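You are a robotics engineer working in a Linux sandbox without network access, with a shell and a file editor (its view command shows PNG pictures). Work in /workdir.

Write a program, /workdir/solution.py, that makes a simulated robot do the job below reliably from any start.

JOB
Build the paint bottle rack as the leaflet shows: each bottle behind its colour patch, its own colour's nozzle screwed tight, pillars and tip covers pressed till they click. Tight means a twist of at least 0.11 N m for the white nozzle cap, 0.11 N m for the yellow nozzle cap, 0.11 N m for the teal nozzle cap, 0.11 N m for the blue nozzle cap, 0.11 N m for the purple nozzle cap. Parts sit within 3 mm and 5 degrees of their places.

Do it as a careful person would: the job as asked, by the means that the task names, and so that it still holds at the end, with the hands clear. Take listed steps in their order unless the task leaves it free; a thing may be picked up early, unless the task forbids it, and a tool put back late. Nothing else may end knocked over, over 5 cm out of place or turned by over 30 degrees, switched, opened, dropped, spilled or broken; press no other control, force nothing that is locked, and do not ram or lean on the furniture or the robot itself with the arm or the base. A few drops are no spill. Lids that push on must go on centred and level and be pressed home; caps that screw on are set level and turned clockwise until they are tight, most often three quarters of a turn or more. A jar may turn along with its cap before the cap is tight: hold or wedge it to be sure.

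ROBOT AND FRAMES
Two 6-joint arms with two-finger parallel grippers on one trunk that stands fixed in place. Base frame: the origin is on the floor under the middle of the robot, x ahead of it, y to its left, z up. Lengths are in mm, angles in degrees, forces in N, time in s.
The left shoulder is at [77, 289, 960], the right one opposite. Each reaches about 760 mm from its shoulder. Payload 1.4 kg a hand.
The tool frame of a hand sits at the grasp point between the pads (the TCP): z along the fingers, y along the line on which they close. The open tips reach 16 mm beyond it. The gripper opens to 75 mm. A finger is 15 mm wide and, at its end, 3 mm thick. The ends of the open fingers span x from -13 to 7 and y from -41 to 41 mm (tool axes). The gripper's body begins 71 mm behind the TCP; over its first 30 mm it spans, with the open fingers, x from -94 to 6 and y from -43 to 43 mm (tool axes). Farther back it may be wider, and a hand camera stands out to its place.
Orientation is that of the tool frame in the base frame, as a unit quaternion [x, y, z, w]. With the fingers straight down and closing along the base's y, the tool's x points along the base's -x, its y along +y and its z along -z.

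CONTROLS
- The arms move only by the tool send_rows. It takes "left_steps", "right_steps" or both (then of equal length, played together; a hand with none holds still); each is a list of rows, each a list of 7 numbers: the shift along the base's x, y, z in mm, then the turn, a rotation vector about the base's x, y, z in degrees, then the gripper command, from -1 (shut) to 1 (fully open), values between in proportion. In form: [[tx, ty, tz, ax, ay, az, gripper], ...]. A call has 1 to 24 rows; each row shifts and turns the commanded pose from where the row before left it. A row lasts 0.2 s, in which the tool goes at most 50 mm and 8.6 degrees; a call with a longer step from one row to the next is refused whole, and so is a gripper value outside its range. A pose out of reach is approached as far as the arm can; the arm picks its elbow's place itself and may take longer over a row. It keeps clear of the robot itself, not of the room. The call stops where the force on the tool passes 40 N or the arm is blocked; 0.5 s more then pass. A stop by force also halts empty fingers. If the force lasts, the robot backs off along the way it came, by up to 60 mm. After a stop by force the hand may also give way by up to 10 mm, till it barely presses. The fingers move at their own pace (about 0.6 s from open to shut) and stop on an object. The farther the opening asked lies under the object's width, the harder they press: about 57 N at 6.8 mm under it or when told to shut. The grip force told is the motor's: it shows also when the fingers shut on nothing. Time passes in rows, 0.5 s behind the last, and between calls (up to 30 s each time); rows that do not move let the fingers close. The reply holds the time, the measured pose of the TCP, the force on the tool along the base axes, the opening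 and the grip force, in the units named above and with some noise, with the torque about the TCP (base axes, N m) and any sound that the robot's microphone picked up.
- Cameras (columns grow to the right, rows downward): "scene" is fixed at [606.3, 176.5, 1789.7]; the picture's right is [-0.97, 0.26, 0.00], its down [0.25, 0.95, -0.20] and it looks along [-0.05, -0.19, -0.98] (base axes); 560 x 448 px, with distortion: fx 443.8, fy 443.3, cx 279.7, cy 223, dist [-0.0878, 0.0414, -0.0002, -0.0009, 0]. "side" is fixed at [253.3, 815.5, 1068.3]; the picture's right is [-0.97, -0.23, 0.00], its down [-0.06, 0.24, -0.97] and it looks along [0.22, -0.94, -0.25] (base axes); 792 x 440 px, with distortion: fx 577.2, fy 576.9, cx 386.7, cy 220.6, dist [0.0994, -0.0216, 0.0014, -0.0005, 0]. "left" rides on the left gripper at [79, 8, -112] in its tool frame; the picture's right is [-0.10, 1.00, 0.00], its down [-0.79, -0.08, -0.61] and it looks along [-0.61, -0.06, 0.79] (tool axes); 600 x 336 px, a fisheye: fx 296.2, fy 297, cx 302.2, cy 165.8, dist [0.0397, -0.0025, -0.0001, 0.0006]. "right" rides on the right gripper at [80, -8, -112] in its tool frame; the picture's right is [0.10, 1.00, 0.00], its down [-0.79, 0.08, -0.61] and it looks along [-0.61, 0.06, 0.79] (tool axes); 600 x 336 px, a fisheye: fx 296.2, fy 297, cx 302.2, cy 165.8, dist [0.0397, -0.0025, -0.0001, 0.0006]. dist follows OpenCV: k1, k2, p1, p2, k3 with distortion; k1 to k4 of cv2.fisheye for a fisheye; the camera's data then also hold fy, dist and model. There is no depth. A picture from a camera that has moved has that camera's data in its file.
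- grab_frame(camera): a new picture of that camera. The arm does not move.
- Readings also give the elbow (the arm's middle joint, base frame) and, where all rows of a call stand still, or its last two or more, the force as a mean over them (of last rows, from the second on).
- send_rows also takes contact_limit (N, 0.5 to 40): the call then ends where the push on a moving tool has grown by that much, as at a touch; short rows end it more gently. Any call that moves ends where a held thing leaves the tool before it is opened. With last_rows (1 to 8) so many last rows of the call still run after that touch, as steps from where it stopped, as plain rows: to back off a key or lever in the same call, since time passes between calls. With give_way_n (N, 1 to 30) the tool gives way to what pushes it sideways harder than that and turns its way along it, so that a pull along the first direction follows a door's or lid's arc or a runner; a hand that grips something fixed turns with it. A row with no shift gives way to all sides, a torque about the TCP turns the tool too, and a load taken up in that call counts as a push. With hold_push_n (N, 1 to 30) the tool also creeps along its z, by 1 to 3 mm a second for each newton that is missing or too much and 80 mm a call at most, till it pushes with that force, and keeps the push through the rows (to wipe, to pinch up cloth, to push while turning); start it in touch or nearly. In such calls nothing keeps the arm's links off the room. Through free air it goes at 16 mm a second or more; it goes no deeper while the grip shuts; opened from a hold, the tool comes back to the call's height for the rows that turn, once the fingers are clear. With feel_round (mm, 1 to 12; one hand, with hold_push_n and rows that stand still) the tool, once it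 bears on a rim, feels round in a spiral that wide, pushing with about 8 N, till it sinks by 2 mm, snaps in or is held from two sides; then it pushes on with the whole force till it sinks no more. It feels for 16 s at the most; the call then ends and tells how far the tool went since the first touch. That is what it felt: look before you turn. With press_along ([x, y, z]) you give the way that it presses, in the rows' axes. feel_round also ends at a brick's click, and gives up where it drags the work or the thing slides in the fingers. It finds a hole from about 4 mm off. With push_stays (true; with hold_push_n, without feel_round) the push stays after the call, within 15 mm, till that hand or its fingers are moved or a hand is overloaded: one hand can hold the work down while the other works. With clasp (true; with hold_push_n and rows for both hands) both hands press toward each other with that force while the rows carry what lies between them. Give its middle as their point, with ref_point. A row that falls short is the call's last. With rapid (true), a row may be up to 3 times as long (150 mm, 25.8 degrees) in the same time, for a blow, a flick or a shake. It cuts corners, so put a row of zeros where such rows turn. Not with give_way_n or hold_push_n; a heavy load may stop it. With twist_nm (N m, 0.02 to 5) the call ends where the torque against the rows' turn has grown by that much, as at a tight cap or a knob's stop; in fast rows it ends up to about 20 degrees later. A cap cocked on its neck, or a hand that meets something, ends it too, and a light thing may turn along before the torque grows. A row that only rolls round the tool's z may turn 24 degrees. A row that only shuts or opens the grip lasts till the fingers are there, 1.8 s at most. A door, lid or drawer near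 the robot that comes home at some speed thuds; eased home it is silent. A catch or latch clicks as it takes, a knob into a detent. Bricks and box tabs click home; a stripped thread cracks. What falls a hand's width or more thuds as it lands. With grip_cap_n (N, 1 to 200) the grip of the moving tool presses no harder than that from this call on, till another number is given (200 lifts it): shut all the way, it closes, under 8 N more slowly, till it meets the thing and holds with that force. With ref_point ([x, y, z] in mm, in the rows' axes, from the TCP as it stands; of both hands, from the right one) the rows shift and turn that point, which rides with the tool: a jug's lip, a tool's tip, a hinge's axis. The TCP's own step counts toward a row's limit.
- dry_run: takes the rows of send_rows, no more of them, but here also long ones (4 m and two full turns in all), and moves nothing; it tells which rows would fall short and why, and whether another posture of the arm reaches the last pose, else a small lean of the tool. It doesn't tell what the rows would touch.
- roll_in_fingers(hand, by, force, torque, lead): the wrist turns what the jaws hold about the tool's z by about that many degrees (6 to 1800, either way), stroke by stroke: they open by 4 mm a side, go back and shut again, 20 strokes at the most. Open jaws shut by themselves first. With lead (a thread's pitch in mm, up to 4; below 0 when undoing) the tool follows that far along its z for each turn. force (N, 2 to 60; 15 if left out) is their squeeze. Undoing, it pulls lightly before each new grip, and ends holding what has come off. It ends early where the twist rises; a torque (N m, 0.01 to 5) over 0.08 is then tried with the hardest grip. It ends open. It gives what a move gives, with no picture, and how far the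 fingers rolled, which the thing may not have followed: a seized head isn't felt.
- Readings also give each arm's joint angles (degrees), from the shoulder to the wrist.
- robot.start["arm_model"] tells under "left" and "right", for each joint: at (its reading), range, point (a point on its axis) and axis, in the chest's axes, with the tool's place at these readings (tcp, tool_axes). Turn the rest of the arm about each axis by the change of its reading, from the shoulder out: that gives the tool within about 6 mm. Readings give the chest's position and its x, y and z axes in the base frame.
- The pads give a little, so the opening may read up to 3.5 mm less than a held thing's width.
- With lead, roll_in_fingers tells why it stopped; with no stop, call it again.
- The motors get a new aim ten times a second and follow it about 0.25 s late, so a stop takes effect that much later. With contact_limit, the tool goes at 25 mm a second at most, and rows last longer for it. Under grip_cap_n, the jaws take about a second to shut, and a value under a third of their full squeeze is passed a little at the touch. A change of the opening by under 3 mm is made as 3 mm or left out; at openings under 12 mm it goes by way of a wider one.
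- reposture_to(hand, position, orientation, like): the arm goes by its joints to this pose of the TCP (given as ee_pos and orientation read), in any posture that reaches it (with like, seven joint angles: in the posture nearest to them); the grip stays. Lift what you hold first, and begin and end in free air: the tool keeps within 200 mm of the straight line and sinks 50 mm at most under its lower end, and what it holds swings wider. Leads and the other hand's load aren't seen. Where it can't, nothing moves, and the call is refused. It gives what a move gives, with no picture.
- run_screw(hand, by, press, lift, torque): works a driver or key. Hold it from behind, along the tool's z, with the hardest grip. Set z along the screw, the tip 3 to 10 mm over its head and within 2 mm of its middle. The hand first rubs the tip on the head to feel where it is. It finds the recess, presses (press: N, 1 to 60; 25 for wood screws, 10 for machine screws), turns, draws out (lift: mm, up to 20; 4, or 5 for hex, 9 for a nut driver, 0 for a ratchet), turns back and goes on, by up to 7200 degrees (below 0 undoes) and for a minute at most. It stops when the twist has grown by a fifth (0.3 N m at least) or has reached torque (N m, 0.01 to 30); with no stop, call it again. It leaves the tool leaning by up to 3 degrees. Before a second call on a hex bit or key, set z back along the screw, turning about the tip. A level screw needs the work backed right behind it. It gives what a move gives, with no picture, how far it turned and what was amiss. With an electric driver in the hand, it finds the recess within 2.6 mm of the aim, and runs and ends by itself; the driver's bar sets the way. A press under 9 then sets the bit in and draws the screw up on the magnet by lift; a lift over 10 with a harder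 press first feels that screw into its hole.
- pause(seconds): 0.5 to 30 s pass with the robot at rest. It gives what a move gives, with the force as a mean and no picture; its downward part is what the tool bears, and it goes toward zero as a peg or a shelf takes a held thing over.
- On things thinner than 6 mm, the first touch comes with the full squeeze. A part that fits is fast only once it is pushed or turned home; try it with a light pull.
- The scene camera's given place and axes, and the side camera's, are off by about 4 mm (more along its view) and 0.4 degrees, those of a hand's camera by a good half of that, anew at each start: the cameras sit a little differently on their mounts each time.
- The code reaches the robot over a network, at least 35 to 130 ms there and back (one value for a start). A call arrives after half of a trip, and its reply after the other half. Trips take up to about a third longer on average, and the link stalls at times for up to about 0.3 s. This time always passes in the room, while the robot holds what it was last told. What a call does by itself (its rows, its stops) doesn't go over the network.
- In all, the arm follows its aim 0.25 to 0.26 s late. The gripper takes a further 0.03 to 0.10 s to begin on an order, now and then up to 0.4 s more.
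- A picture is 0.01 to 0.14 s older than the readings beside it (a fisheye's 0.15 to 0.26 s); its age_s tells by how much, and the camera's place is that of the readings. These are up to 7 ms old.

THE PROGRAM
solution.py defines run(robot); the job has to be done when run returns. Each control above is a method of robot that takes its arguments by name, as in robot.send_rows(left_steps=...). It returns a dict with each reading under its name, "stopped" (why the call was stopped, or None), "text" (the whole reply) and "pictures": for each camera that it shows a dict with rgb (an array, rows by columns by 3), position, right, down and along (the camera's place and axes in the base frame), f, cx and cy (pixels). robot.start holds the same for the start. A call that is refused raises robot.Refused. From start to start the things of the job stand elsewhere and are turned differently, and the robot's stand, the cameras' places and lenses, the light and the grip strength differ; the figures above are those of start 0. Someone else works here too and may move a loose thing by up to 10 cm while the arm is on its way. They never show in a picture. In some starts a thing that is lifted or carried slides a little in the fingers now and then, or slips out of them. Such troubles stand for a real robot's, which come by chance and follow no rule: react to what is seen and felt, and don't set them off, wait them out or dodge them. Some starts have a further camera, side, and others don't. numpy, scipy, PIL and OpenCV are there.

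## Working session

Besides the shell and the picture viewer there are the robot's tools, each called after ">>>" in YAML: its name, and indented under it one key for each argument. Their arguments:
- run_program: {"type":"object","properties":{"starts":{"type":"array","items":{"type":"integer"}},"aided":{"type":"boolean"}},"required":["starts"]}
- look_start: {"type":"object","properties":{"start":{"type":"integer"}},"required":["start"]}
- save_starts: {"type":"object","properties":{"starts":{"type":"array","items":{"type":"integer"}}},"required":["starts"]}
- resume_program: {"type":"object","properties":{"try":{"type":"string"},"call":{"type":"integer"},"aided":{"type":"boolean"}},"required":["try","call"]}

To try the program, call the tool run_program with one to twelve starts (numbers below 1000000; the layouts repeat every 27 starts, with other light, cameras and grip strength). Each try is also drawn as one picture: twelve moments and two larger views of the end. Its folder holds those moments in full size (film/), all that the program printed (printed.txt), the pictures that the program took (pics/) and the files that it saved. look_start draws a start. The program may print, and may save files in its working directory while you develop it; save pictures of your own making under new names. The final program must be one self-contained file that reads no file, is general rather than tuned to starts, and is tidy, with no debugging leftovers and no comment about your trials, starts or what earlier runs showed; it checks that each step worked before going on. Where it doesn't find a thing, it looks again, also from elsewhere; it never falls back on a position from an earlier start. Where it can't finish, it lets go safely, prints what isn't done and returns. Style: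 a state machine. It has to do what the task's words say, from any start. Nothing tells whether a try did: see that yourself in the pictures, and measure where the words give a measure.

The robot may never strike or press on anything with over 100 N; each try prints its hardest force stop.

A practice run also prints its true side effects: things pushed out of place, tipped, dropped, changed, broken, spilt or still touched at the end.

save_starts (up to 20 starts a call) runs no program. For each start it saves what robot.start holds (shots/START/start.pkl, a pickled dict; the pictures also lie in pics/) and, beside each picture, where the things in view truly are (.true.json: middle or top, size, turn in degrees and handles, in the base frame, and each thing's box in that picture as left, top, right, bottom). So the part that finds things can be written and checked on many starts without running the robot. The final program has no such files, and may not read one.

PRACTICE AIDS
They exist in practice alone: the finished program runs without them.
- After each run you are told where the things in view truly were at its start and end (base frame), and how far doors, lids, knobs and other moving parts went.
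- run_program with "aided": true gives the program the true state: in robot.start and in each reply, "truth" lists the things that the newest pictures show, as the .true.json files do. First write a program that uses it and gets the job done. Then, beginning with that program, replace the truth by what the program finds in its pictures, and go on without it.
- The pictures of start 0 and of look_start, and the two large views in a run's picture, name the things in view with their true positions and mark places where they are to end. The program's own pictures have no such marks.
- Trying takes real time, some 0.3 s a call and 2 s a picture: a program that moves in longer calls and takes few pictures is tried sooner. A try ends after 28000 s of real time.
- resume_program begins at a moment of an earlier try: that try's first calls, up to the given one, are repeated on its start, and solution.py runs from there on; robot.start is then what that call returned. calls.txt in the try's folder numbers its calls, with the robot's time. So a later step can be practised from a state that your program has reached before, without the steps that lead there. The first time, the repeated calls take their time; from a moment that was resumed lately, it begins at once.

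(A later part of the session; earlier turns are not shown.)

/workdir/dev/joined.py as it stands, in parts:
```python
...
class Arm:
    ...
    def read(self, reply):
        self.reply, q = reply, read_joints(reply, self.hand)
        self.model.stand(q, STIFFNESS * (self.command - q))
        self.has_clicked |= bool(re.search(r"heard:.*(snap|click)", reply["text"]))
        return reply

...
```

>>> run_program:
  starts: [200,305,410,515,620,725]

```text
start 200: the program ran to its end; ended at 3134 s after 2055 calls; force stops 0; side effects: none; picture: runs/042_start200/film.png
truly, at the start (base frame, mm): rack deck middle [450.0, -80.0, 738.0], turned -90.0 degrees; white square bottle middle [527.0, 94.0, 774.0], turned -102.0 degrees; yellow square bottle middle [426.0, 141.0, 774.0], turned -123.0 degrees; teal square bottle middle [440.0, 213.0, 774.0], turned 43.0 degrees; blue square bottle middle [728.0, 167.0, 774.0], turned 84.0 degrees; purple square bottle middle [558.0, 169.0, 774.0], turned -62.0 degrees; rack pillar middle [530.0, 29.0, 729.0], turned 19.0 degrees; rack pillar middle [535.0, -89.0, 747.0], turned -90.0 degrees; rack pillar middle [545.0, -131.0, 747.0], turned -92.0 degrees; rack pillar middle [529.0, -188.0, 729.0], turned 31.0 degrees; white nozzle cap middle [434.0, -418.0, 735.0], turned 159.0 degrees; white tip cover middle [505.0, -326.0, 729.0], turned -114.0 degrees; yellow nozzle cap middle [639.0, -308.0, 735.0], turned -127.0 degrees; yellow tip cover middle [620.0, -392.0, 727.0], turned -60.0 degrees; teal nozzle cap middle [704.0, -382.0, 735.0], turned -4.0 degrees; teal tip cover middle [467.0, -357.0, 727.0], turned 113.0 degrees
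truly, at the end (base frame, mm): rack deck middle [639.0, -79.0, 788.0], turned -90.0 degrees; white square bottle middle [638.0, 41.0, 796.0], turned -90.0 degrees; yellow square bottle middle [638.0, -19.0, 796.0], turned -180.0 degrees; teal square bottle middle [639.0, -79.0, 796.0], turned 0.0 degrees; blue square bottle middle [640.0, -139.0, 796.0], turned 0.0 degrees; purple square bottle middle [641.0, -200.0, 796.0], turned -90.0 degrees; rack pillar middle [621.0, 81.0, 769.0], turned -93.0 degrees; rack pillar middle [657.0, 81.0, 769.0], turned -109.0 degrees; rack pillar middle [658.0, -241.0, 769.0], turned -101.0 degrees; rack pillar middle [622.0, -241.0, 769.0], turned 179.0 degrees; white nozzle cap middle [638.0, 41.0, 859.0], turned -39.0 degrees; white tip cover middle [638.0, 41.0, 877.0], turned -78.0 degrees; yellow nozzle cap middle [638.0, -19.0, 859.0], turned -14.0 degrees; yellow tip cover middle [638.0, -19.0, 877.0], turned 176.0 degrees; teal nozzle cap middle [639.0, -79.0, 859.0], turned -48.0 degrees; teal tip cover middle [639.0, -79.0, 877.0], turned -161.0 degrees
take: the blue bottle has slipped from the fingers
take: the white cap is not as it was
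The rack is built.

start 305: the program ran to its end; ended at 2539 s after 1788 calls; force stops 0; side effects: none; picture: runs/042_start305/film.png
truly, at the start (base frame, mm): rack deck middle [385.0, -58.0, 738.0], turned -96.0 degrees; white square bottle middle [370.0, 156.0, 774.0], turned -87.0 degrees; yellow square bottle middle [491.0, 130.0, 774.0], turned -114.0 degrees; teal square bottle middle [404.0, 248.0, 774.0], turned -78.0 degrees; blue square bottle middle [626.0, 212.0, 774.0], turned -74.0 degrees; purple square bottle middle [537.0, 215.0, 774.0], turned -100.0 degrees; rack pillar middle [495.0, 72.0, 747.0], turned -72.0 degrees; rack pillar middle [504.0, 7.0, 729.0], turned 88.0 degrees; rack pillar middle [483.0, -61.0, 729.0], turned 11.0 degrees; rack pillar middle [476.0, -227.0, 729.0], turned -81.0 degrees; white nozzle cap middle [430.0, -312.0, 735.0], turned -61.0 degrees; white tip cover middle [546.0, -334.0, 729.0], turned -106.0 degrees; yellow nozzle cap middle [687.0, -406.0, 735.0], turned 41.0 degrees; yellow tip cover middle [588.0, -372.0, 727.0], turned 109.0 degrees; teal nozzle cap middle [625.0, -423.0, 735.0], turned 102.0 degrees; teal tip cover middle [356.0, -303.0, 729.0], turned -57.0 degrees
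truly, at the end (base frame, mm): rack deck middle [588.0, -80.0, 788.0], turned -90.0 degrees; white square bottle middle [589.0, 40.0, 796.0], turned -90.0 degrees; yellow square bottle middle [588.0, -20.0, 796.0], turned -90.0 degrees; teal square bottle middle [589.0, -80.0, 796.0], turned 180.0 degrees; blue square bottle middle [589.0, -140.0, 796.0], turned 180.0 degrees; purple square bottle middle [588.0, -200.0, 796.0], turned 180.0 degrees; rack pillar middle [608.0, 81.0, 769.0], turned -82.0 degrees; rack pillar middle [570.0, -241.0, 769.0], turned -180.0 degrees; rack pillar middle [572.0, 81.0, 769.0], turned -152.0 degrees; rack pillar middle [606.0, -241.0, 769.0], turned 180.0 degrees; white nozzle cap middle [589.0, 40.0, 859.0], turned 29.0 degrees; white tip cover middle [589.0, 40.0, 877.0], turned -72.0 degrees; yellow nozzle cap middle [588.0, -20.0, 859.0], turned -40.0 degrees; yellow tip cover middle [588.0, -20.0, 877.0], turned -170.0 degrees; teal nozzle cap middle [589.0, -80.0, 859.0], turned 24.0 degrees; teal tip cover middle [589.0, -80.0, 877.0], turned -31.0 degrees
take: the yellow bottle has slipped from the fingers
take: the blue cover is not as it was
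take: the purple cover is not as it was
The rack is built.

start 410: the program ran to its end; ended at 2294 s after 1612 calls; force stops 0; side effects: none; picture: runs/042_start410/film.png
truly, at the start (base frame, mm): rack deck middle [298.0, 8.0, 738.0], turned -90.0 degrees; white square bottle middle [273.0, 245.0, 774.0], turned -90.0 degrees; yellow square bottle middle [370.0, 282.0, 774.0], turned -127.0 degrees; teal square bottle middle [274.0, 328.0, 774.0], turned 122.0 degrees; blue square bottle middle [475.0, 240.0, 774.0], turned -92.0 degrees; purple square bottle middle [443.0, 322.0, 774.0], turned -75.0 degrees; rack pillar middle [404.0, 196.0, 747.0], turned -113.0 degrees; rack pillar middle [377.0, 65.0, 729.0], turned -59.0 degrees; rack pillar middle [367.0, -62.0, 729.0], turned -82.0 degrees; rack pillar middle [384.0, -169.0, 729.0], turned -30.0 degrees; white nozzle cap middle [452.0, -328.0, 735.0], turned 105.0 degrees; white tip cover middle [363.0, -238.0, 729.0], turned -110.0 degrees; yellow nozzle cap middle [718.0, -198.0, 735.0], turned -117.0 degrees; yellow tip cover middle [491.0, -263.0, 729.0], turned -66.0 degrees; teal nozzle cap middle [555.0, -300.0, 735.0], turned -166.0 degrees; teal tip cover middle [369.0, -325.0, 729.0], turned -108.0 degrees
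truly, at the end (base frame, mm): rack deck middle [489.0, 19.0, 788.0], turned -90.0 degrees; white square bottle middle [490.0, 140.0, 796.0], turned 0.0 degrees; yellow square bottle middle [490.0, 81.0, 796.0], turned -90.0 degrees; teal square bottle middle [489.0, 20.0, 796.0], turned -180.0 degrees; blue square bottle middle [489.0, -40.0, 796.0], turned 180.0 degrees; purple square bottle middle [489.0, -100.0, 796.0], turned -90.0 degrees; rack pillar middle [508.0, 181.0, 769.0], turned -139.0 degrees; rack pillar middle [472.0, -141.0, 769.0], turned 170.0 degrees; rack pillar middle [472.0, 181.0, 769.0], turned -130.0 degrees; rack pillar middle [508.0, -141.0, 769.0], turned -165.0 degrees; white nozzle cap middle [490.0, 140.0, 859.0], turned 55.0 degrees; white tip cover middle [490.0, 140.0, 877.0], turned -70.0 degrees; yellow nozzle cap middle [490.0, 81.0, 859.0], turned -40.0 degrees; yellow tip cover middle [490.0, 81.0, 877.0], turned -21.0 degrees; teal nozzle cap middle [489.0, 20.0, 859.0], turned -46.0 degrees; teal tip cover middle [489.0, 20.0, 877.0], turned -73.0 degrees
check: the white bottle does not sit in its place
fit: no free way
fit: the white cap does not go in
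The rack is built.

start 515: the program ran to its end; ended at 2878 s after 1939 calls; force stops 0; side effects: none; picture: runs/042_start515/film.png
truly, at the start (base frame, mm): rack deck middle [443.0, 11.0, 738.0], turned -91.0 degrees; white square bottle middle [447.0, 251.0, 774.0], turned 137.0 degrees; yellow square bottle middle [543.0, 232.0, 774.0], turned -84.0 degrees; teal square bottle middle [433.0, 356.0, 774.0], turned -102.0 degrees; blue square bottle middle [662.0, 313.0, 774.0], turned -86.0 degrees; purple square bottle middle [582.0, 308.0, 774.0], turned -149.0 degrees; rack pillar middle [524.0, 110.0, 747.0], turned -86.0 degrees; rack pillar middle [529.0, 48.0, 747.0], turned -73.0 degrees; rack pillar middle [532.0, -5.0, 729.0], turned 41.0 degrees; rack pillar middle [520.0, -88.0, 729.0], turned 102.0 degrees; white nozzle cap middle [547.0, -238.0, 735.0], turned 9.0 degrees; white tip cover middle [474.0, -209.0, 729.0], turned -56.0 degrees; yellow nozzle cap middle [525.0, -181.0, 735.0], turned 1.0 degrees; yellow tip cover middle [623.0, -203.0, 729.0], turned -58.0 degrees; teal nozzle cap middle [620.0, -334.0, 735.0], turned -130.0 degrees; teal tip cover middle [498.0, -258.0, 729.0], turned -88.0 degrees
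truly, at the end (base frame, mm): rack deck middle [639.0, 20.0, 788.0], turned -90.0 degrees; white square bottle middle [640.0, 140.0, 796.0], turned 180.0 degrees; yellow square bottle middle [638.0, 80.0, 796.0], turned -90.0 degrees; teal square bottle middle [640.0, 20.0, 796.0], turned -90.0 degrees; blue square bottle middle [640.0, -40.0, 796.0], turned 180.0 degrees; purple square bottle middle [639.0, -99.0, 796.0], turned 89.0 degrees; rack pillar middle [658.0, -141.0, 769.0], turned -101.0 degrees; rack pillar middle [658.0, 181.0, 769.0], turned -53.0 degrees; rack pillar middle [622.0, 181.0, 769.0], turned -77.0 degrees; rack pillar middle [622.0, -141.0, 769.0], turned -134.0 degrees; white nozzle cap middle [640.0, 140.0, 859.0], turned -31.0 degrees; white tip cover middle [640.0, 140.0, 877.0], turned -28.0 degrees; yellow nozzle cap middle [638.0, 80.0, 859.0], turned -37.0 degrees; yellow tip cover middle [638.0, 80.0, 877.0], turned -24.0 degrees; teal nozzle cap middle [640.0, 20.0, 859.0], turned -11.0 degrees; teal tip cover middle [640.0, 20.0, 877.0], turned -58.0 degrees
take: the purple cover is not as it was
The rack is built.

start 620: the program ran to its end; ended at 2570 s after 1705 calls; force stops 1, the hardest at 40 N; side effects: none; picture: runs/042_start620/film.png
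truly, at the start (base frame, mm): rack deck middle [329.0, 60.0, 738.0], turned -90.0 degrees; white square bottle middle [357.0, 298.0, 774.0], turned -70.0 degrees; yellow square bottle middle [434.0, 312.0, 774.0], turned -116.0 degrees; teal square bottle middle [323.0, 382.0, 774.0], turned -82.0 degrees; blue square bottle middle [571.0, 359.0, 774.0], turned -115.0 degrees; purple square bottle middle [417.0, 387.0, 774.0], turned -107.0 degrees; rack pillar middle [414.0, 228.0, 729.0], turned -151.0 degrees; rack pillar middle [442.0, 127.0, 747.0], turned -95.0 degrees; rack pillar middle [424.0, 48.0, 729.0], turned -64.0 degrees; rack pillar middle [426.0, -69.0, 729.0], turned -127.0 degrees; white nozzle cap middle [390.0, -156.0, 735.0], turned -50.0 degrees; white tip cover middle [477.0, -189.0, 727.0], turned -139.0 degrees; yellow nozzle cap middle [775.0, -225.0, 735.0], turned 14.0 degrees; yellow tip cover middle [596.0, -159.0, 729.0], turned -91.0 degrees; teal nozzle cap middle [637.0, -269.0, 735.0], turned 58.0 degrees; teal tip cover middle [511.0, -271.0, 729.0], turned -95.0 degrees
truly, at the end (base frame, mm): rack deck middle [538.0, 70.0, 788.0], turned -90.0 degrees; white square bottle middle [538.0, 190.0, 796.0], turned -90.0 degrees; yellow square bottle middle [538.0, 129.0, 796.0], turned -90.0 degrees; teal square bottle middle [538.0, 69.0, 796.0], turned -90.0 degrees; blue square bottle middle [539.0, 10.0, 796.0], turned -90.0 degrees; purple square bottle middle [539.0, -51.0, 796.0], turned -89.0 degrees; rack pillar middle [522.0, -91.0, 769.0], turned -65.0 degrees; rack pillar middle [556.0, 231.0, 769.0], turned -70.0 degrees; rack pillar middle [520.0, 231.0, 769.0], turned -140.0 degrees; rack pillar middle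 [558.0, -91.0, 769.0], turned -66.0 degrees; white nozzle cap middle [538.0, 190.0, 859.0], turned 45.0 degrees; white tip cover middle [538.0, 190.0, 877.0], turned 151.0 degrees; yellow nozzle cap middle [538.0, 129.0, 859.0], turned 25.0 degrees; yellow tip cover middle [538.0, 129.0, 877.0], turned -61.0 degrees; teal nozzle cap middle [538.0, 69.0, 859.0], turned 55.0 degrees; teal tip cover middle [538.0, 69.0, 877.0], turned -55.0 degrees
check: the yellow bottle does not sit in its place
take: stopped in row 6 (right hand): the force on the tool passed its limit at 40 N (the readings are from after the stop); the commanded pose is now the measured one
take: the teal cap is not as it was
take: the teal cover is not as it was
The rack is built.

start 725: the program ran to its end; ended at 2503 s after 1678 calls; force stops 0; side effects: none; picture: runs/042_start725/film.png
truly, at the start (base frame, mm): rack deck middle [385.0, 58.0, 738.0], turned -84.0 degrees; white square bottle middle [377.0, 316.0, 774.0], turned -66.0 degrees; yellow square bottle middle [481.0, 271.0, 774.0], turned -48.0 degrees; teal square bottle middle [373.0, 394.0, 774.0], turned -82.0 degrees; blue square bottle middle [670.0, 338.0, 774.0], turned -64.0 degrees; purple square bottle middle [568.0, 391.0, 774.0], turned 42.0 degrees; rack pillar middle [471.0, 156.0, 747.0], turned -108.0 degrees; rack pillar middle [485.0, 36.0, 747.0], turned -73.0 degrees; rack pillar middle [488.0, 90.0, 729.0], turned -150.0 degrees; rack pillar middle [474.0, -111.0, 747.0], turned -80.0 degrees; white nozzle cap middle [607.0, -170.0, 735.0], turned -80.0 degrees; white tip cover middle [662.0, -239.0, 729.0], turned -86.0 degrees; yellow nozzle cap middle [501.0, -172.0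, 735.0], turned 33.0 degrees; yellow tip cover middle [732.0, -229.0, 729.0], turned -94.0 degrees; teal nozzle cap middle [785.0, -234.0, 735.0], turned -83.0 degrees; teal tip cover middle [430.0, -186.0, 727.0], turned -156.0 degrees
truly, at the end (base frame, mm): rack deck middle [589.0, 70.0, 788.0], turned -90.0 degrees; white square bottle middle [590.0, 190.0, 796.0], turned -90.0 degrees; yellow square bottle middle [591.0, 131.0, 796.0], turned -90.0 degrees; teal square bottle middle [589.0, 70.0, 796.0], turned -90.0 degrees; blue square bottle middle [590.0, 10.0, 796.0], turned -90.0 degrees; purple square bottle middle [590.0, -49.0, 796.0], turned 0.0 degrees; rack pillar middle [572.0, 231.0, 769.0], turned -93.0 degrees; rack pillar middle [608.0, 231.0, 769.0], turned -28.0 degrees; rack pillar middle [572.0, -91.0, 769.0], turned 71.0 degrees; rack pillar middle [608.0, -91.0, 769.0], turned -90.0 degrees; white nozzle cap middle [590.0, 190.0, 859.0], turned -59.0 degrees; white tip cover middle [590.0, 190.0, 877.0], turned -53.0 degrees; yellow nozzle cap middle [591.0, 131.0, 859.0], turned -33.0 degrees; yellow tip cover middle [591.0, 131.0, 877.0], turned -8.0 degrees; teal nozzle cap middle [589.0, 70.0, 859.0], turned 20.0 degrees; teal tip cover middle [589.0, 70.0, 877.0], turned -167.0 degrees
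take: the blue cover is not as it was
The rack is built.
```

```bash
cd /workdir && ls runs/042_start200 | head -20 && ls runs/042_start200/film && for r in runs/042_*; do echo "== $r"; cat $r/printed.txt; wc -l $r/calls.txt; done; head -5 runs/042_start620/calls.txt | cut -c1-300
```

```text
calls.txt
film
film.png
pics
printed.txt
solution.py
00_0s.png
01_101s.png
02_351s.png
03_655s.png
04_896s.png
05_1239s.png
06_1680s.png
07_1979s.png
08_2316s.png
09_2656s.png
10_2953s.png
11_3134s.png
== runs/042_start200
take: the blue bottle has slipped from the fingers
take: the white cap is not as it was
The rack is built.
2055 runs/042_start200/calls.txt
== runs/042_start305
take: the yellow bottle has slipped from the fingers
take: the blue cover is not as it was
take: the purple cover is not as it was
The rack is built.
1788 runs/042_start305/calls.txt
== runs/042_start410
check: the white bottle does not sit in its place
fit: no free way
fit: the white cap does not go in
The rack is built.
1612 runs/042_start410/calls.txt
== runs/042_start515
take: the purple cover is not as it was
The rack is built.
1939 runs/042_start515/calls.txt
== runs/042_start620
check: the yellow bottle does not sit in its place
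take: stopped in row 6 (right hand): the force on the tool passed its limit at 40 N (the readings are from after the stop); the commanded pose is now the measured one
take: the teal cap is not as it was
take: the teal cover is not as it was
The rack is built.
1705 runs/042_start620/calls.txt
== runs/042_start725
take: the blue cover is not as it was
The rack is built.
1678 runs/042_start725/calls.txt
1 1.1 s pause
2 1.9 s reposture_to
3 3.0 s pause
4 3.8 s reposture_to
5 6.7 s send_rows
```

View /workdir/runs/042_start620/film.png

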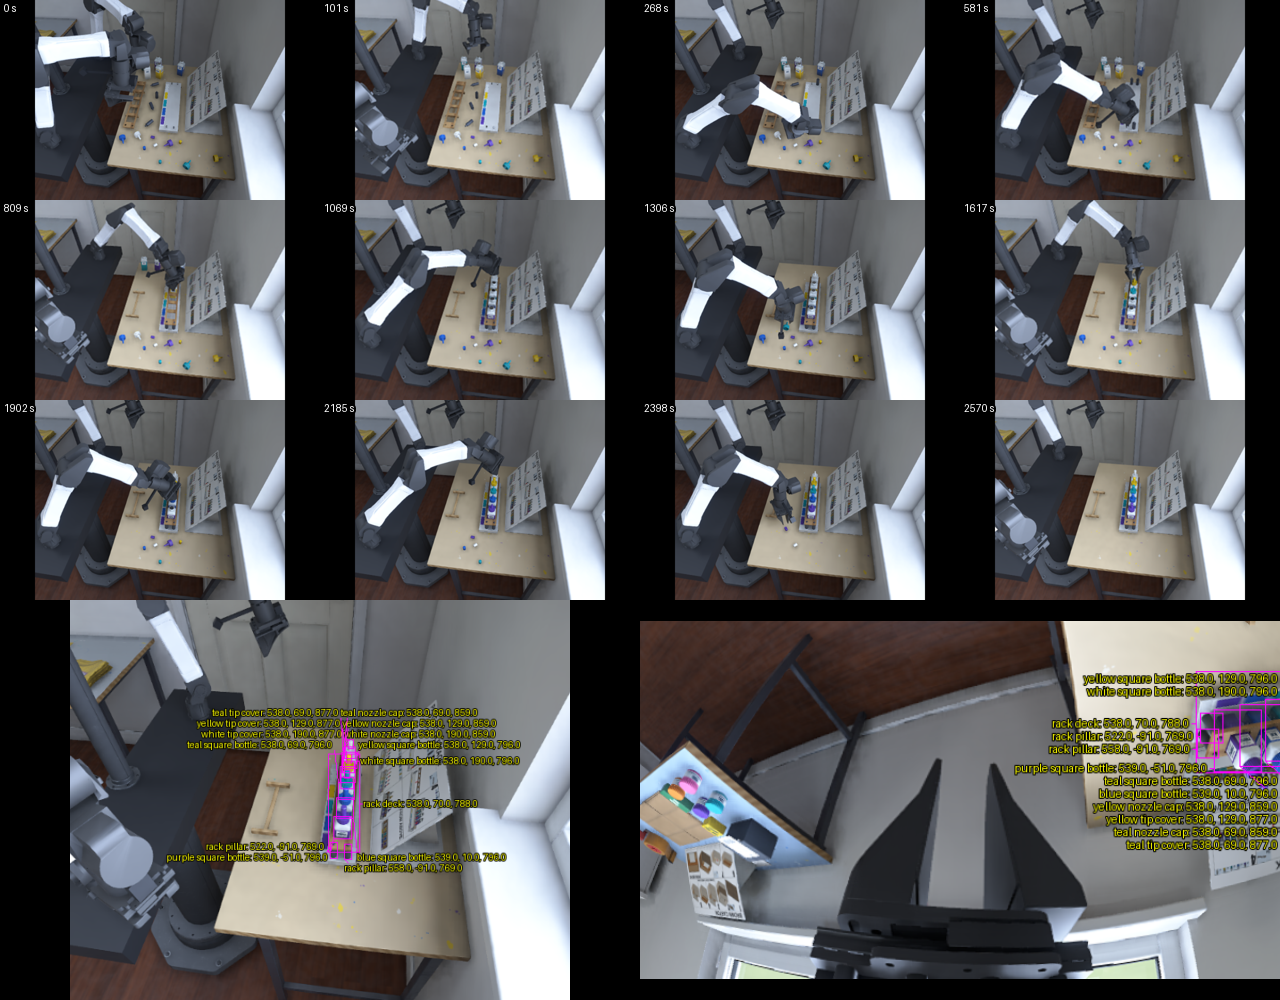

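```bash
cd /workdir && grep -v -E '^[0-9]+ [0-9.]+ s (pause|reposture_to|send_rows|grab_frame)$' runs/042_start620/calls.txt | cut -c1-220 | head -40; ls runs/042_start620/pics | head -5; ls runs/042_start620/pics | tail -8
```

```text
000_left.json
000_left.png
000_right.json
000_right.png
000_scene.json
974_right.json
974_right.png
983_left.json
983_left.png
989_left.json
989_left.png
996_left.json
996_left.png
```

```bash
cd /workdir && sed -n 1,250p dev/src/j_hands.py
```

```text
# ---- Handling ----

SAFE_HEIGHT = TABLE + 150
FIRST_LOOKS = [(520, -30, 20, 15), (600, 0, 30, 30), (480, 0, 40, 5), (560, 60, 35, 20)]
SURVEY = {  # what to look at, from the middle of the base, and the azimuth, lean and distance of the look
    "right": [(-160, -40, 0, -5, 330), (-70, -120, 65, 12, 330), (-20, 20, 25, 35, 330), (50, -240, 45, 18, 300),
              (80, -250, 0, 8, 300), (-100, -240, -45, 12, 300), (-100, -260, 0, -8, 300), (-60, -60, -15, 22, 350)],
    "left": [(-60, 30, -20, 15, 420), (-70, 120, -65, 12, 370), (-20, -20, -25, 35, 370), (50, 240, -45, 18, 340),
             (-100, 240, 45, 12, 340), (-100, 260, 0, -8, 340), (-60, 60, 15, 22, 390)]}


class Hands:
    """Looking, travelling, taking and setting down: what both arms do for every part."""

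    def __init__(self, robot):
        self.robot, self.belief = robot, Belief()
        self.table = Table(self.belief)
        self.arms = [Arm(robot, self.belief, hand) for hand in SIDE]
        scene = robot.start["pictures"]["scene"]
        R = Rotation.from_matrix(np.transpose([scene["right"], scene["down"], scene["along"]])).as_matrix()
        self.scene_camera = Frame(self.belief, Pose(scene["position"], R), None, [3, 3, 5, 0.35, 0.35, 0.35])

    def other(self, arm):
        return self.arms[1 - self.arms.index(arm)]

    def nearest_arm(self, point):
        return self.arms[int(point[1] < 0)]

    def load(self, arm):
        """The part in an arm's hand, if any."""
        return next((thing for thing in self.table.things if thing.parent is arm.model), None)

    def travel(self, arm, goal):
        thing = self.load(arm)
        if self.table.lacks_bottle and arm.pose.p[2] < SAFE_HEIGHT - 20:
            arm.rise(SAFE_HEIGHT - arm.pose.p[2])
        solids = self.table.obstacles(thing) + self.other(arm).solids()
        arm.follow(route(arm, goal, max(arm.opening, arm.asked_opening), solids, thing and thing.local(thing.corners())))
        arm.settle()

    def park(self, arm):
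        side = SIDE[arm.hand]
        goal = Pose([250, 410 * side, 1020], hand_rotation(25 * side, 15))
        if np.linalg.norm(arm.pose.p - goal.p) > 40:
            self.travel(arm, goal)

    def picture(self, arm):
        picture = self.robot.grab_frame(camera=arm.hand)["pictures"][arm.hand]
        hulls = map(arm.model.camera.local.inv(), hand_hulls(arm.opening + (arm.grip == -1)))
        return self.table.add_view(picture, arm.model.camera, self.other(arm).solids(), hulls)

    def look(self, arm):
        """Measure the parts in a new picture of a hand's camera; tells which of them it shows.

        A picture in which much is amiss is taken a second time before it is believed.
        """
        table = self.table
        shown, missing = table.observe(self.picture(arm))
        if table.base in missing or len(missing) > 1 + len(shown) // 3:
            table.views.pop()
            arm.settle()
            shown, missing = table.observe(self.picture(arm))
        self.follow_up(missing)
        return shown

    def look_over_table(self):
        picture = self.robot.grab_frame(camera="scene")["pictures"]["scene"]
        view = self.table.add_view(picture, self.scene_camera, [solid.grown(20) for arm in self.arms for solid in arm.solids()])
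        self.follow_up(self.table.observe(view)[1])

    def follow_up(self, missing):
        """Note which parts the last picture lacks, and search it for the loose ones."""
        table, before = self.table, self.table.base.pose
        for thing in missing:
            thing.missed_since = thing.missed_since or table.view_count
            if thing.parent is None:
                table.search(thing, 0.62)
        if np.linalg.norm(table.base.pose.p - before.p) > 8:
            raise Trouble("the rack has moved")

    def go_to_see(self, arm, target, azimuth, lean, distance):
        self.park(self.other(arm))
        goal = viewpoint(arm, target, azimuth, lean, distance, self.table.obstacles() + self.other(arm).solids())
        arm.asked_opening = 75.0
        self.travel(arm, goal)

    def see_fingers(self, arm, view):
        """Learn from the outline of the open fingers how the camera sits on the hand."""
        match = Match([view], fingers_shape(), arm.pose, self.belief.between(arm.model, view.frame), [], True)
        if match.support > 0.6 and arm.opening > 74:
            self.belief.update(arm.model, view.frame, 0.2 * match.information, 0.2 * match.pull)

    def survey(self):
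        """Look at the table from many sides, which also teaches the errors of both arms, and find the parts."""
        table = self.table
        for arm in self.arms:
            arm.resync()
        for (x, y, azimuth, lean), arm in itertools.product(FIRST_LOOKS, self.arms[::-1]):
            if not table.base.known:
                self.go_to_see(arm, np.array([x, -SIDE[arm.hand] * y, TABLE]), -SIDE[arm.hand] * azimuth, lean, 420)
                view = self.picture(arm)
                table.find_base(view)
                table.observe(view)
        if not table.base.known:
            raise Trouble("the base is nowhere to be seen")
        for arm in self.arms[::-1]:
            for x, y, *way in SURVEY[arm.hand]:
                with contextlib.suppress(Trouble):
                    self.go_to_see(arm, table.base.pose.p + [x, y, -12], *way)
                    self.look(arm)
                    self.see_fingers(arm, table.views[-1])
            self.park(arm)
        self.look_over_table()
        table.search_all()
        table.ground = [thing.centre[:2] for thing in table.things if thing.known]

    def find(self, thing):
        """Look for a part from one place after another, first where it was or where its like are."""
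        table = self.table
        alike = [other.centre for other in table.of(thing.kind) if other.known and other.parent is None]
        centre = thing.centre if thing.seen_in else np.mean(alike or [table.base.pose.p], 0)
        targets = table.base.pose.p + np.transpose(lattice((-220, -80, 80), (-300, -170, 0, 170, 300), [-12]))
        targets = [centre] * 2 + sorted(targets, key=lambda target: np.linalg.norm(target - centre))
        if not thing.known and table.search(thing, 0.6):
            return
        for count, target in enumerate(targets):
            arm = self.nearest_arm(target)
            with contextlib.suppress(Trouble):
                azimuth = heading(target - shoulder(arm.hand)) + (25, -25, 0)[table.view_count % 3]
                self.go_to_see(arm, np.r_[target[:2], TABLE], azimuth, -5, 330 if thing.kind is BOTTLE else 275)
                self.look(arm)
                if thing.missed_since is None or count and table.search(thing, 0.6 if count < 5 else 0.53):
                    return
        raise Missing(f"the {thing} is nowhere to be seen")

    def confirm(self, arm, thing):
        """Look at a loose part from near by; tells whether it is about where and as it was thought to be."""
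        table, before, seen_in = self.table, thing.pose, thing.seen_in
        thing.loosen(0.7)
        self.look(arm)
        if thing.seen_in == seen_in and not thing.missed_since:
            thing.missed_since = table.view_count
            if not table.search(thing, 0.55) and table.view_count - seen_in < 3:
                thing.missed_since = None
        if thing.missed_since:
            table.lose(thing)
        elif thing.kind in (PILLAR, COVER):
            table.check_way(thing)
        return thing.known and np.linalg.norm(before.p - thing.pose.p) < 12 and angle_between(before.R[:, 2], thing.pose.R[:, 2]) < 12

    def approach(self, leg):
        self.park(self.other(leg.arm))
        leg.arm.asked_opening = HOLDS[leg.thing.kind].openings[leg.hold]
        self.travel(leg.arm, leg.take.shifted(HOVER * UP))

    def grasp(self, leg):
        """Lower the open fingers round a part and close them on it."""
        thing, arm, holds = leg.thing, leg.arm, HOLDS[leg.thing.kind]
        goal, opening = like(thing, holds.tools[leg.hold], leg.take), holds.openings[leg.hold]
        if pose_costs(arm, goal[None], opening - 3, self.table.obstacles(thing), HOVER, 0.6, 1.5)[0] == np.inf:
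            raise Trouble(f"no room to take the {thing}")
        tips = Pose(TIP), goal @ Pose(TIP)
        arm.move(goal.shifted(12 * UP), step=12, rest=0)
        arm.line_up(*tips, [0.2, 0.2, 0.2], 10, 1.2)
        arm.lower(*tips)
        if np.linalg.norm(arm.miss(*tips)[0][:3]) > 3.5:
            arm.line_up(*tips, [0.2, 0.2, 0.2], 0, 1.5)
        if np.linalg.norm(arm.miss(*tips)[0][:3]) > 6:
            raise Trouble(f"the fingers do not get to the {thing}")
        held, is_askew = arm.pose.inv() @ thing.pose, leg.hold >= holds.straight
        arm.set_opening(0, 15 if is_askew else holds.squeeze)
        is_square = abs(arm.opening + 1 - 2 * thing.kind.radius) < (1.5 if is_askew else 3)
        if not (is_square or is_askew and 2 < arm.opening < opening - 5):
            thing.loosen(3)
            raise Trouble(f"the fingers did not close on the {thing}")
        thing.put(arm.pose @ (centred(held, thing.kind, thing.pose.inv() @ goal) if is_square else held), 1, arm.model)
        arm.held_width = arm.opening

    def lift(self, arm):
        holds = HOLDS[self.load(arm).kind]
        arm.weight = holds.weight
        arm.rise(max(HOVER, holds.rise))
        self.see_load(arm)

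    def see_load(self, arm):
        """Measure how a part sits in the fingers; it may have slid."""
        thing = self.load(arm)
        if not arm.is_holding:
            raise Trouble(f"the {thing} has slipped from the fingers")
        self.look(arm)

    def let_go(self, arm, rise):
        arm.weight = 0.0
        arm.relax()
        arm.set_opening(min(arm.opening + 10, 75))
        arm.rise(rise)

    def set_down(self, arm, spots, wish):
        """Put the held part on the table, to be taken again in another way."""
        thing, table = self.load(arm), self.table
        goal = resting_place(arm, thing, spots, wish, table.obstacles(thing))
        self.travel(arm, goal.shifted(30 * UP))
        self.see_load(arm)
        goal = resting_place(arm, thing, [(goal @ thing.local)(thing.kind.middle)[:2]], goal, table.obstacles(thing))
        if thing.kind is not DECK and gaps((goal @ thing.local)(thing.corners()[None]), table.solids(thing))[0] < 8:
            raise Trouble(f"something is where the {thing} was to go")
        arm.move(goal.shifted(8 * UP), step=10, rest=0)
        arm.line_up(thing.local, goal @ thing.local, [0.3, 0.3, 0.1], 7, 2.0)
        arm.lower(Pose(), goal.shifted(-0.7 * UP))
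        thing.put(thing.kind.settled(thing.pose), 2.5)
        thing.rests_since = table.view_count + 1
        self.let_go(arm, HOVER)
        self.look(arm)
        if thing.seen_in < table.view_count:
            table.lose(thing)

    def withdraw(self, arm):
        """Take a hand up and away from whatever it touches; a part that it no longer holds is lost."""
        thing = self.load(arm)
        if thing and arm.is_holding:
            arm.relax()
            arm.rise(HOLDS[thing.kind].rise)
            return
        if thing:
            self.table.lose(thing)
        if arm.grip == -1:
            self.let_go(arm, HOVER)
        elif arm.pose.p[2] < TABLE + 160:
            arm.rise(30)


def like(thing, hold, planned):
    """The tool's pose for a hold, turned about a round part's axis so as to stay near the one planned."""
    tools = thing.pose @ spin(np.arange(0, 360, thing.kind.period or 1)) @ hold
    return tools[(tools.R * planned.R).sum((1, 2)).argmax()]


def centred(held, kind, hold):
    """A part's pose in the tool once the fingers have closed on it and squared it up."""
    grip = hold(TIP) * [0, kind is DECK, 1]
    if kind.period:
        across = held.R[:, abs(held.R[1]).argmax()]
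        R = swing(across, Y * np.sign(across[1]))
    else:
        R = swing(held.R[:, 2], held.R[:, 2] * [1, 0, 1])
    held = held.turned(R, held(grip))
    return held.shifted(-held(grip)[1] * Y)
```

```bash
cd /workdir && python - <<'EOF'
import re
L=[l.split() for l in open('runs/042_start620/calls.txt')]
import glob
pics={int(f.split('/')[-1].split('_')[0]):f.split('_')[-1][:-4] for f in glob.glob('runs/042_start620/pics/*.png')}
ch={'pause':'p','reposture_to':'R','send_rows':'s','grab_frame':'g'}
line='';st=None
for w in L:
    n=int(w[0]);c=ch[w[3]]
    if c=='g': c={'left':'l','right':'r','scene':'S'}[pics[n]]
    if st is None: st=(n,w[1])
    line+=c
    if c=='S':
        print(st,line);line='';st=None
print(st,line)
EOF
```

```text
Traceback (most recent call last):
  File "<stdin>", line 9, in <module>
KeyError: 11
```

```bash
cd /workdir && ls runs/042_start620/pics/*.png | xargs -n1 basename | sort -n | head -8; grep grab runs/042_start620/calls.txt | head -5; python - <<'EOF'
import re
L=[l.split() for l in open('runs/042_start620/calls.txt')]
import glob
F=sorted((int(f.split('/')[-1].split('_')[0]),f.split('_')[-1][:-4]) for f in glob.glob('runs/042_start620/pics/*.png'))
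F=iter([f for f in F if f[0]>0])
ch={'pause':'p','reposture_to':'R','send_rows':'s','grab_frame':'g'}
line='';st=None
for w in L:
    n=int(w[0]);c=ch[w[3]]
    if c=='g': k,c=next(F);c={'left':'l','right':'r','scene':'S'}[c]
    if st is None: st=(n,w[1])
    line+=c
    if c=='S':
        print(st,line,k);line='';st=None
print(st,line)
EOF
```

```text
000_left.png
000_right.png
000_scene.png
000_side.png
013_right.png
024_left.png
035_right.png
041_right.png
11 12.7 s grab_frame
20 25.6 s grab_frame
29 39.5 s grab_frame
34 46.0 s grab_frame
39 52.0 s grab_frame
(1, '1.1') pRpRsRppsprsRppsRpplsRppsRpprsRpprsRpprsRpprsRppprsRppprsRpprsRppprsRppsRpplsRpplsRpplsRpplsRpplsRpplsRpplsRppS 133
(112, '175.2') sRpplssssslsRpplssslsslssssssRplS 170
(145, '229.7') sRppsRpprsssssRprsRpprssssssssrS 205
(177, '274.9') sRpprssssssrsRppprsssrssrsssssssssRprS 246
(215, '347.2') sRppprsssssrsRpprssssssssssrS 277
(244, '386.1') ssRpprsssssssssrssRpprsssrsrssrssssppRsssrssRpppsRpplsssssssssssssssRplS 353
(316, '487.0') sRppssRpprsssssssssssssspRsrsRppprssssssssrS 399
(360, '558.5') sRpprssssssRprspprsssssssssrssrsssssssssRprS 444
(404, '609.9') sRpppsRpplsssssssRplsRpplssslsslssssslS 484
(443, '656.1') sRpplssssssRplsRpplssssssssssslsslssssssRplS 529
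(487, '706.7') sRpplsssssRplsRpplsssslsslsssssRplsRpplsRpplsRpplS 580
(537, '772.3') sRpplsssssssssRplsplssssssslsslssssssRplS 622
(578, '820.5') sRpplsssssssRplsRpplssssssslsssssssssslsslsssssRplS 674
(629, '898.2') sRpplsssssssslsRpplssssssslsslssssssRplS 715
(669, '959.6') sRpplssssssRplssRpplsssslsslsslsssssssRplS 758
(711, '1019.4') sRppsRpprsssssrssRpprsssssssssrssrsssssspRsrsRppsRpplssRplssssssssssRplsssssRplsssssRplssssRplssssRpplssppRsslssppRslslS 881
(831, '1220.9') sRppsRppprssppRsS 898
(848, '1249.6') sRpprsS 905
(855, '1263.6') sRpprssssssssssrsRpprssssssssssrS 938
(888, '1310.2') sRpprsssssssrsRpprsssssrssrssssssRprsRppsRpplssRplssssRplsssssRplssssRplssssRplssssRplsspRsslssppRslslS 1043
(991, '1484.3') sRppsRpprssssssssssrsRpprsssssssrS 1077
(1025, '1539.5') sRpprsssssssssrsRpprsssssssrssrsssssrsRppsRpplssRplssssssRplssssRplssssRplsssssRplssssRplsspRsslsssssssppRslslssslslS 1196
(1142, '1721.5') sRppsRpprsssssssssRprsRpprssssrssrssssssRprsprssRprsssssRprsssssRprsssssssRprsssssRprsssssRprsspRssrssssssssssppRsrsrssssssssrsrS 1326
(1271, '1912.8') sRpprsssssssssrsRpprssssssssssssrS 1360
(1305, '1958.5') ssRpprsssssssssrsRpprsssrssrssssssRprspprssRprssssRprsssssRprsssssRprssssRprssssRprssppRssrsssppRsrsrsssrsrS 1469
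(1413, '2129.7') sRpprsssssssrsRpprsssssssrsrssrsssssssRprS 1511
(1455, '2201.8') sRpprsS 1518
(1462, '2212.9') sRpprssssssrsRpprssssrssssrssrssssssRprS 1558
(1502, '2271.9') sRppsRpplsssssssssslsRpplssslsslsssssssppRssslsRpplS 1610
(1554, '2356.6') sRppsRpprssssssssssrsRpprsssssssrS 1644
(1588, '2404.0') ssRpprssssssssrsRpprssrssrsssssssRprS 1681
(1625, '2460.7') sRpprssssssssrsRpprssssssssssrS 1712
(1656, '2500.8') sRppssRpplssssssssslssRpplsssssslsslssssssRplS 1758
(1702, '2567.1') sRpp
```

```bash
cd /workdir && sed -n 831,856p runs/042_start620/calls.txt | tr '\n' ';'; ls runs/042_start620/pics/*.png | xargs -n1 basename | sort -n | awk -F_ '$1>875 && $1<925'; python - <<'EOF'
import glob,cv2,json,numpy as np
F=sorted((int(f.split('/')[-1].split('_')[0]),f) for f in glob.glob('runs/042_start620/pics/*.png'))
F=[f for n,f in F if 881<=n<=915]
ims=[]
for f in F:
    im=cv2.imread(f);im=cv2.resize(im,(600,336)) if 'scene' not in f else cv2.copyMakeBorder(cv2.resize(im,(420,336)),0,0,0,180,0)
    cv2.putText(im,f.split('/')[-1],(5,20),0,0.6,(0,255,255),2);ims.append(im)
    print(f,open(f[:-3]+'json').read()[:200].replace('\n',' '))
while len(ims)%2: ims.append(ims[0]*0)
cv2.imwrite('dev/v/m.png',np.vstack([np.hstack(ims[i:i+2]) for i in range(0,len(ims),2)]))
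EOF
```

```text
831 1220.9 s send_rows;832 1221.7 s reposture_to;833 1222.8 s pause;834 1223.9 s pause;835 1228.6 s send_rows;836 1229.4 s reposture_to;837 1230.6 s pause;838 1231.7 s pause;839 1232.8 s pause;840 1232.9 s grab_frame;841 1234.9 s send_rows;842 1236.6 s send_rows;843 1237.7 s pause;844 1238.9 s pause;845 1239.7 s reposture_to;846 1242.1 s send_rows;847 1242.2 s grab_frame;848 1249.6 s send_rows;849 1250.4 s reposture_to;850 1251.5 s pause;851 1252.6 s pause;852 1252.8 s grab_frame;853 1256.0 s send_rows;854 1256.2 s grab_frame;855 1263.6 s send_rows;856 1264.4 s reposture_to;878_left.png
880_left.png
881_scene.png
891_right.png
898_scene.png
903_right.png
905_scene.png
910_right.png
921_right.png
runs/042_start620/pics/881_scene.png {"position": [550.4, -621.7, 1550.4], "right": [0.9924, 0.1233, 0.0], "down": [0.0918, -0.7394, -0.667], "along": [-0.0822, 0.6619, -0.7451], "f": 423.6, "cx": 279.7, "cy": 223.0, "fy": 423.1, "dist":
runs/042_start620/pics/891_right.png {"position": [566.6, -379.4, 867.7], "right": [-0.8598, 0.4922, -0.1358], "down": [0.1133, 0.4431, 0.8893], "along": [0.4979, 0.7492, -0.4368], "f": 296.2, "cx": 302.2, "cy": 165.8, "fy": 297.0, "dist
runs/042_start620/pics/898_scene.png {"position": [550.4, -621.7, 1550.4], "right": [0.9924, 0.1233, 0.0], "down": [0.0918, -0.7394, -0.667], "along": [-0.0822, 0.6619, -0.7451], "f": 423.6, "cx": 279.7, "cy": 223.0, "fy": 423.1, "dist":
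runs/042_start620/pics/903_right.png {"position": [568.0, -407.4, 834.6], "right": [-0.8638, 0.4863, -0.1316], "down": [-0.0035, 0.2554, 0.9669], "along": [0.5039, 0.8356, -0.2188], "f": 296.2, "cx": 302.2, "cy": 165.8, "fy": 297.0, "dis
runs/042_start620/pics/905_scene.png {"position": [550.4, -621.7, 1550.4], "right": [0.9924, 0.1233, 0.0], "down": [0.0918, -0.7394, -0.667], "along": [-0.0822, 0.6619, -0.7451], "f": 423.6, "cx": 279.7, "cy": 223.0, "fy": 423.1, "dist":
runs/042_start620/pics/910_right.png {"position": [527.4, -355.8, 858.5], "right": [-0.6942, 0.7141, -0.0907], "down": [0.2541, 0.361, 0.8973], "along": [0.6734, 0.5998, -0.4321], "f": 296.2, "cx": 302.2, "cy": 165.8, "fy": 297.0, "dist"
```

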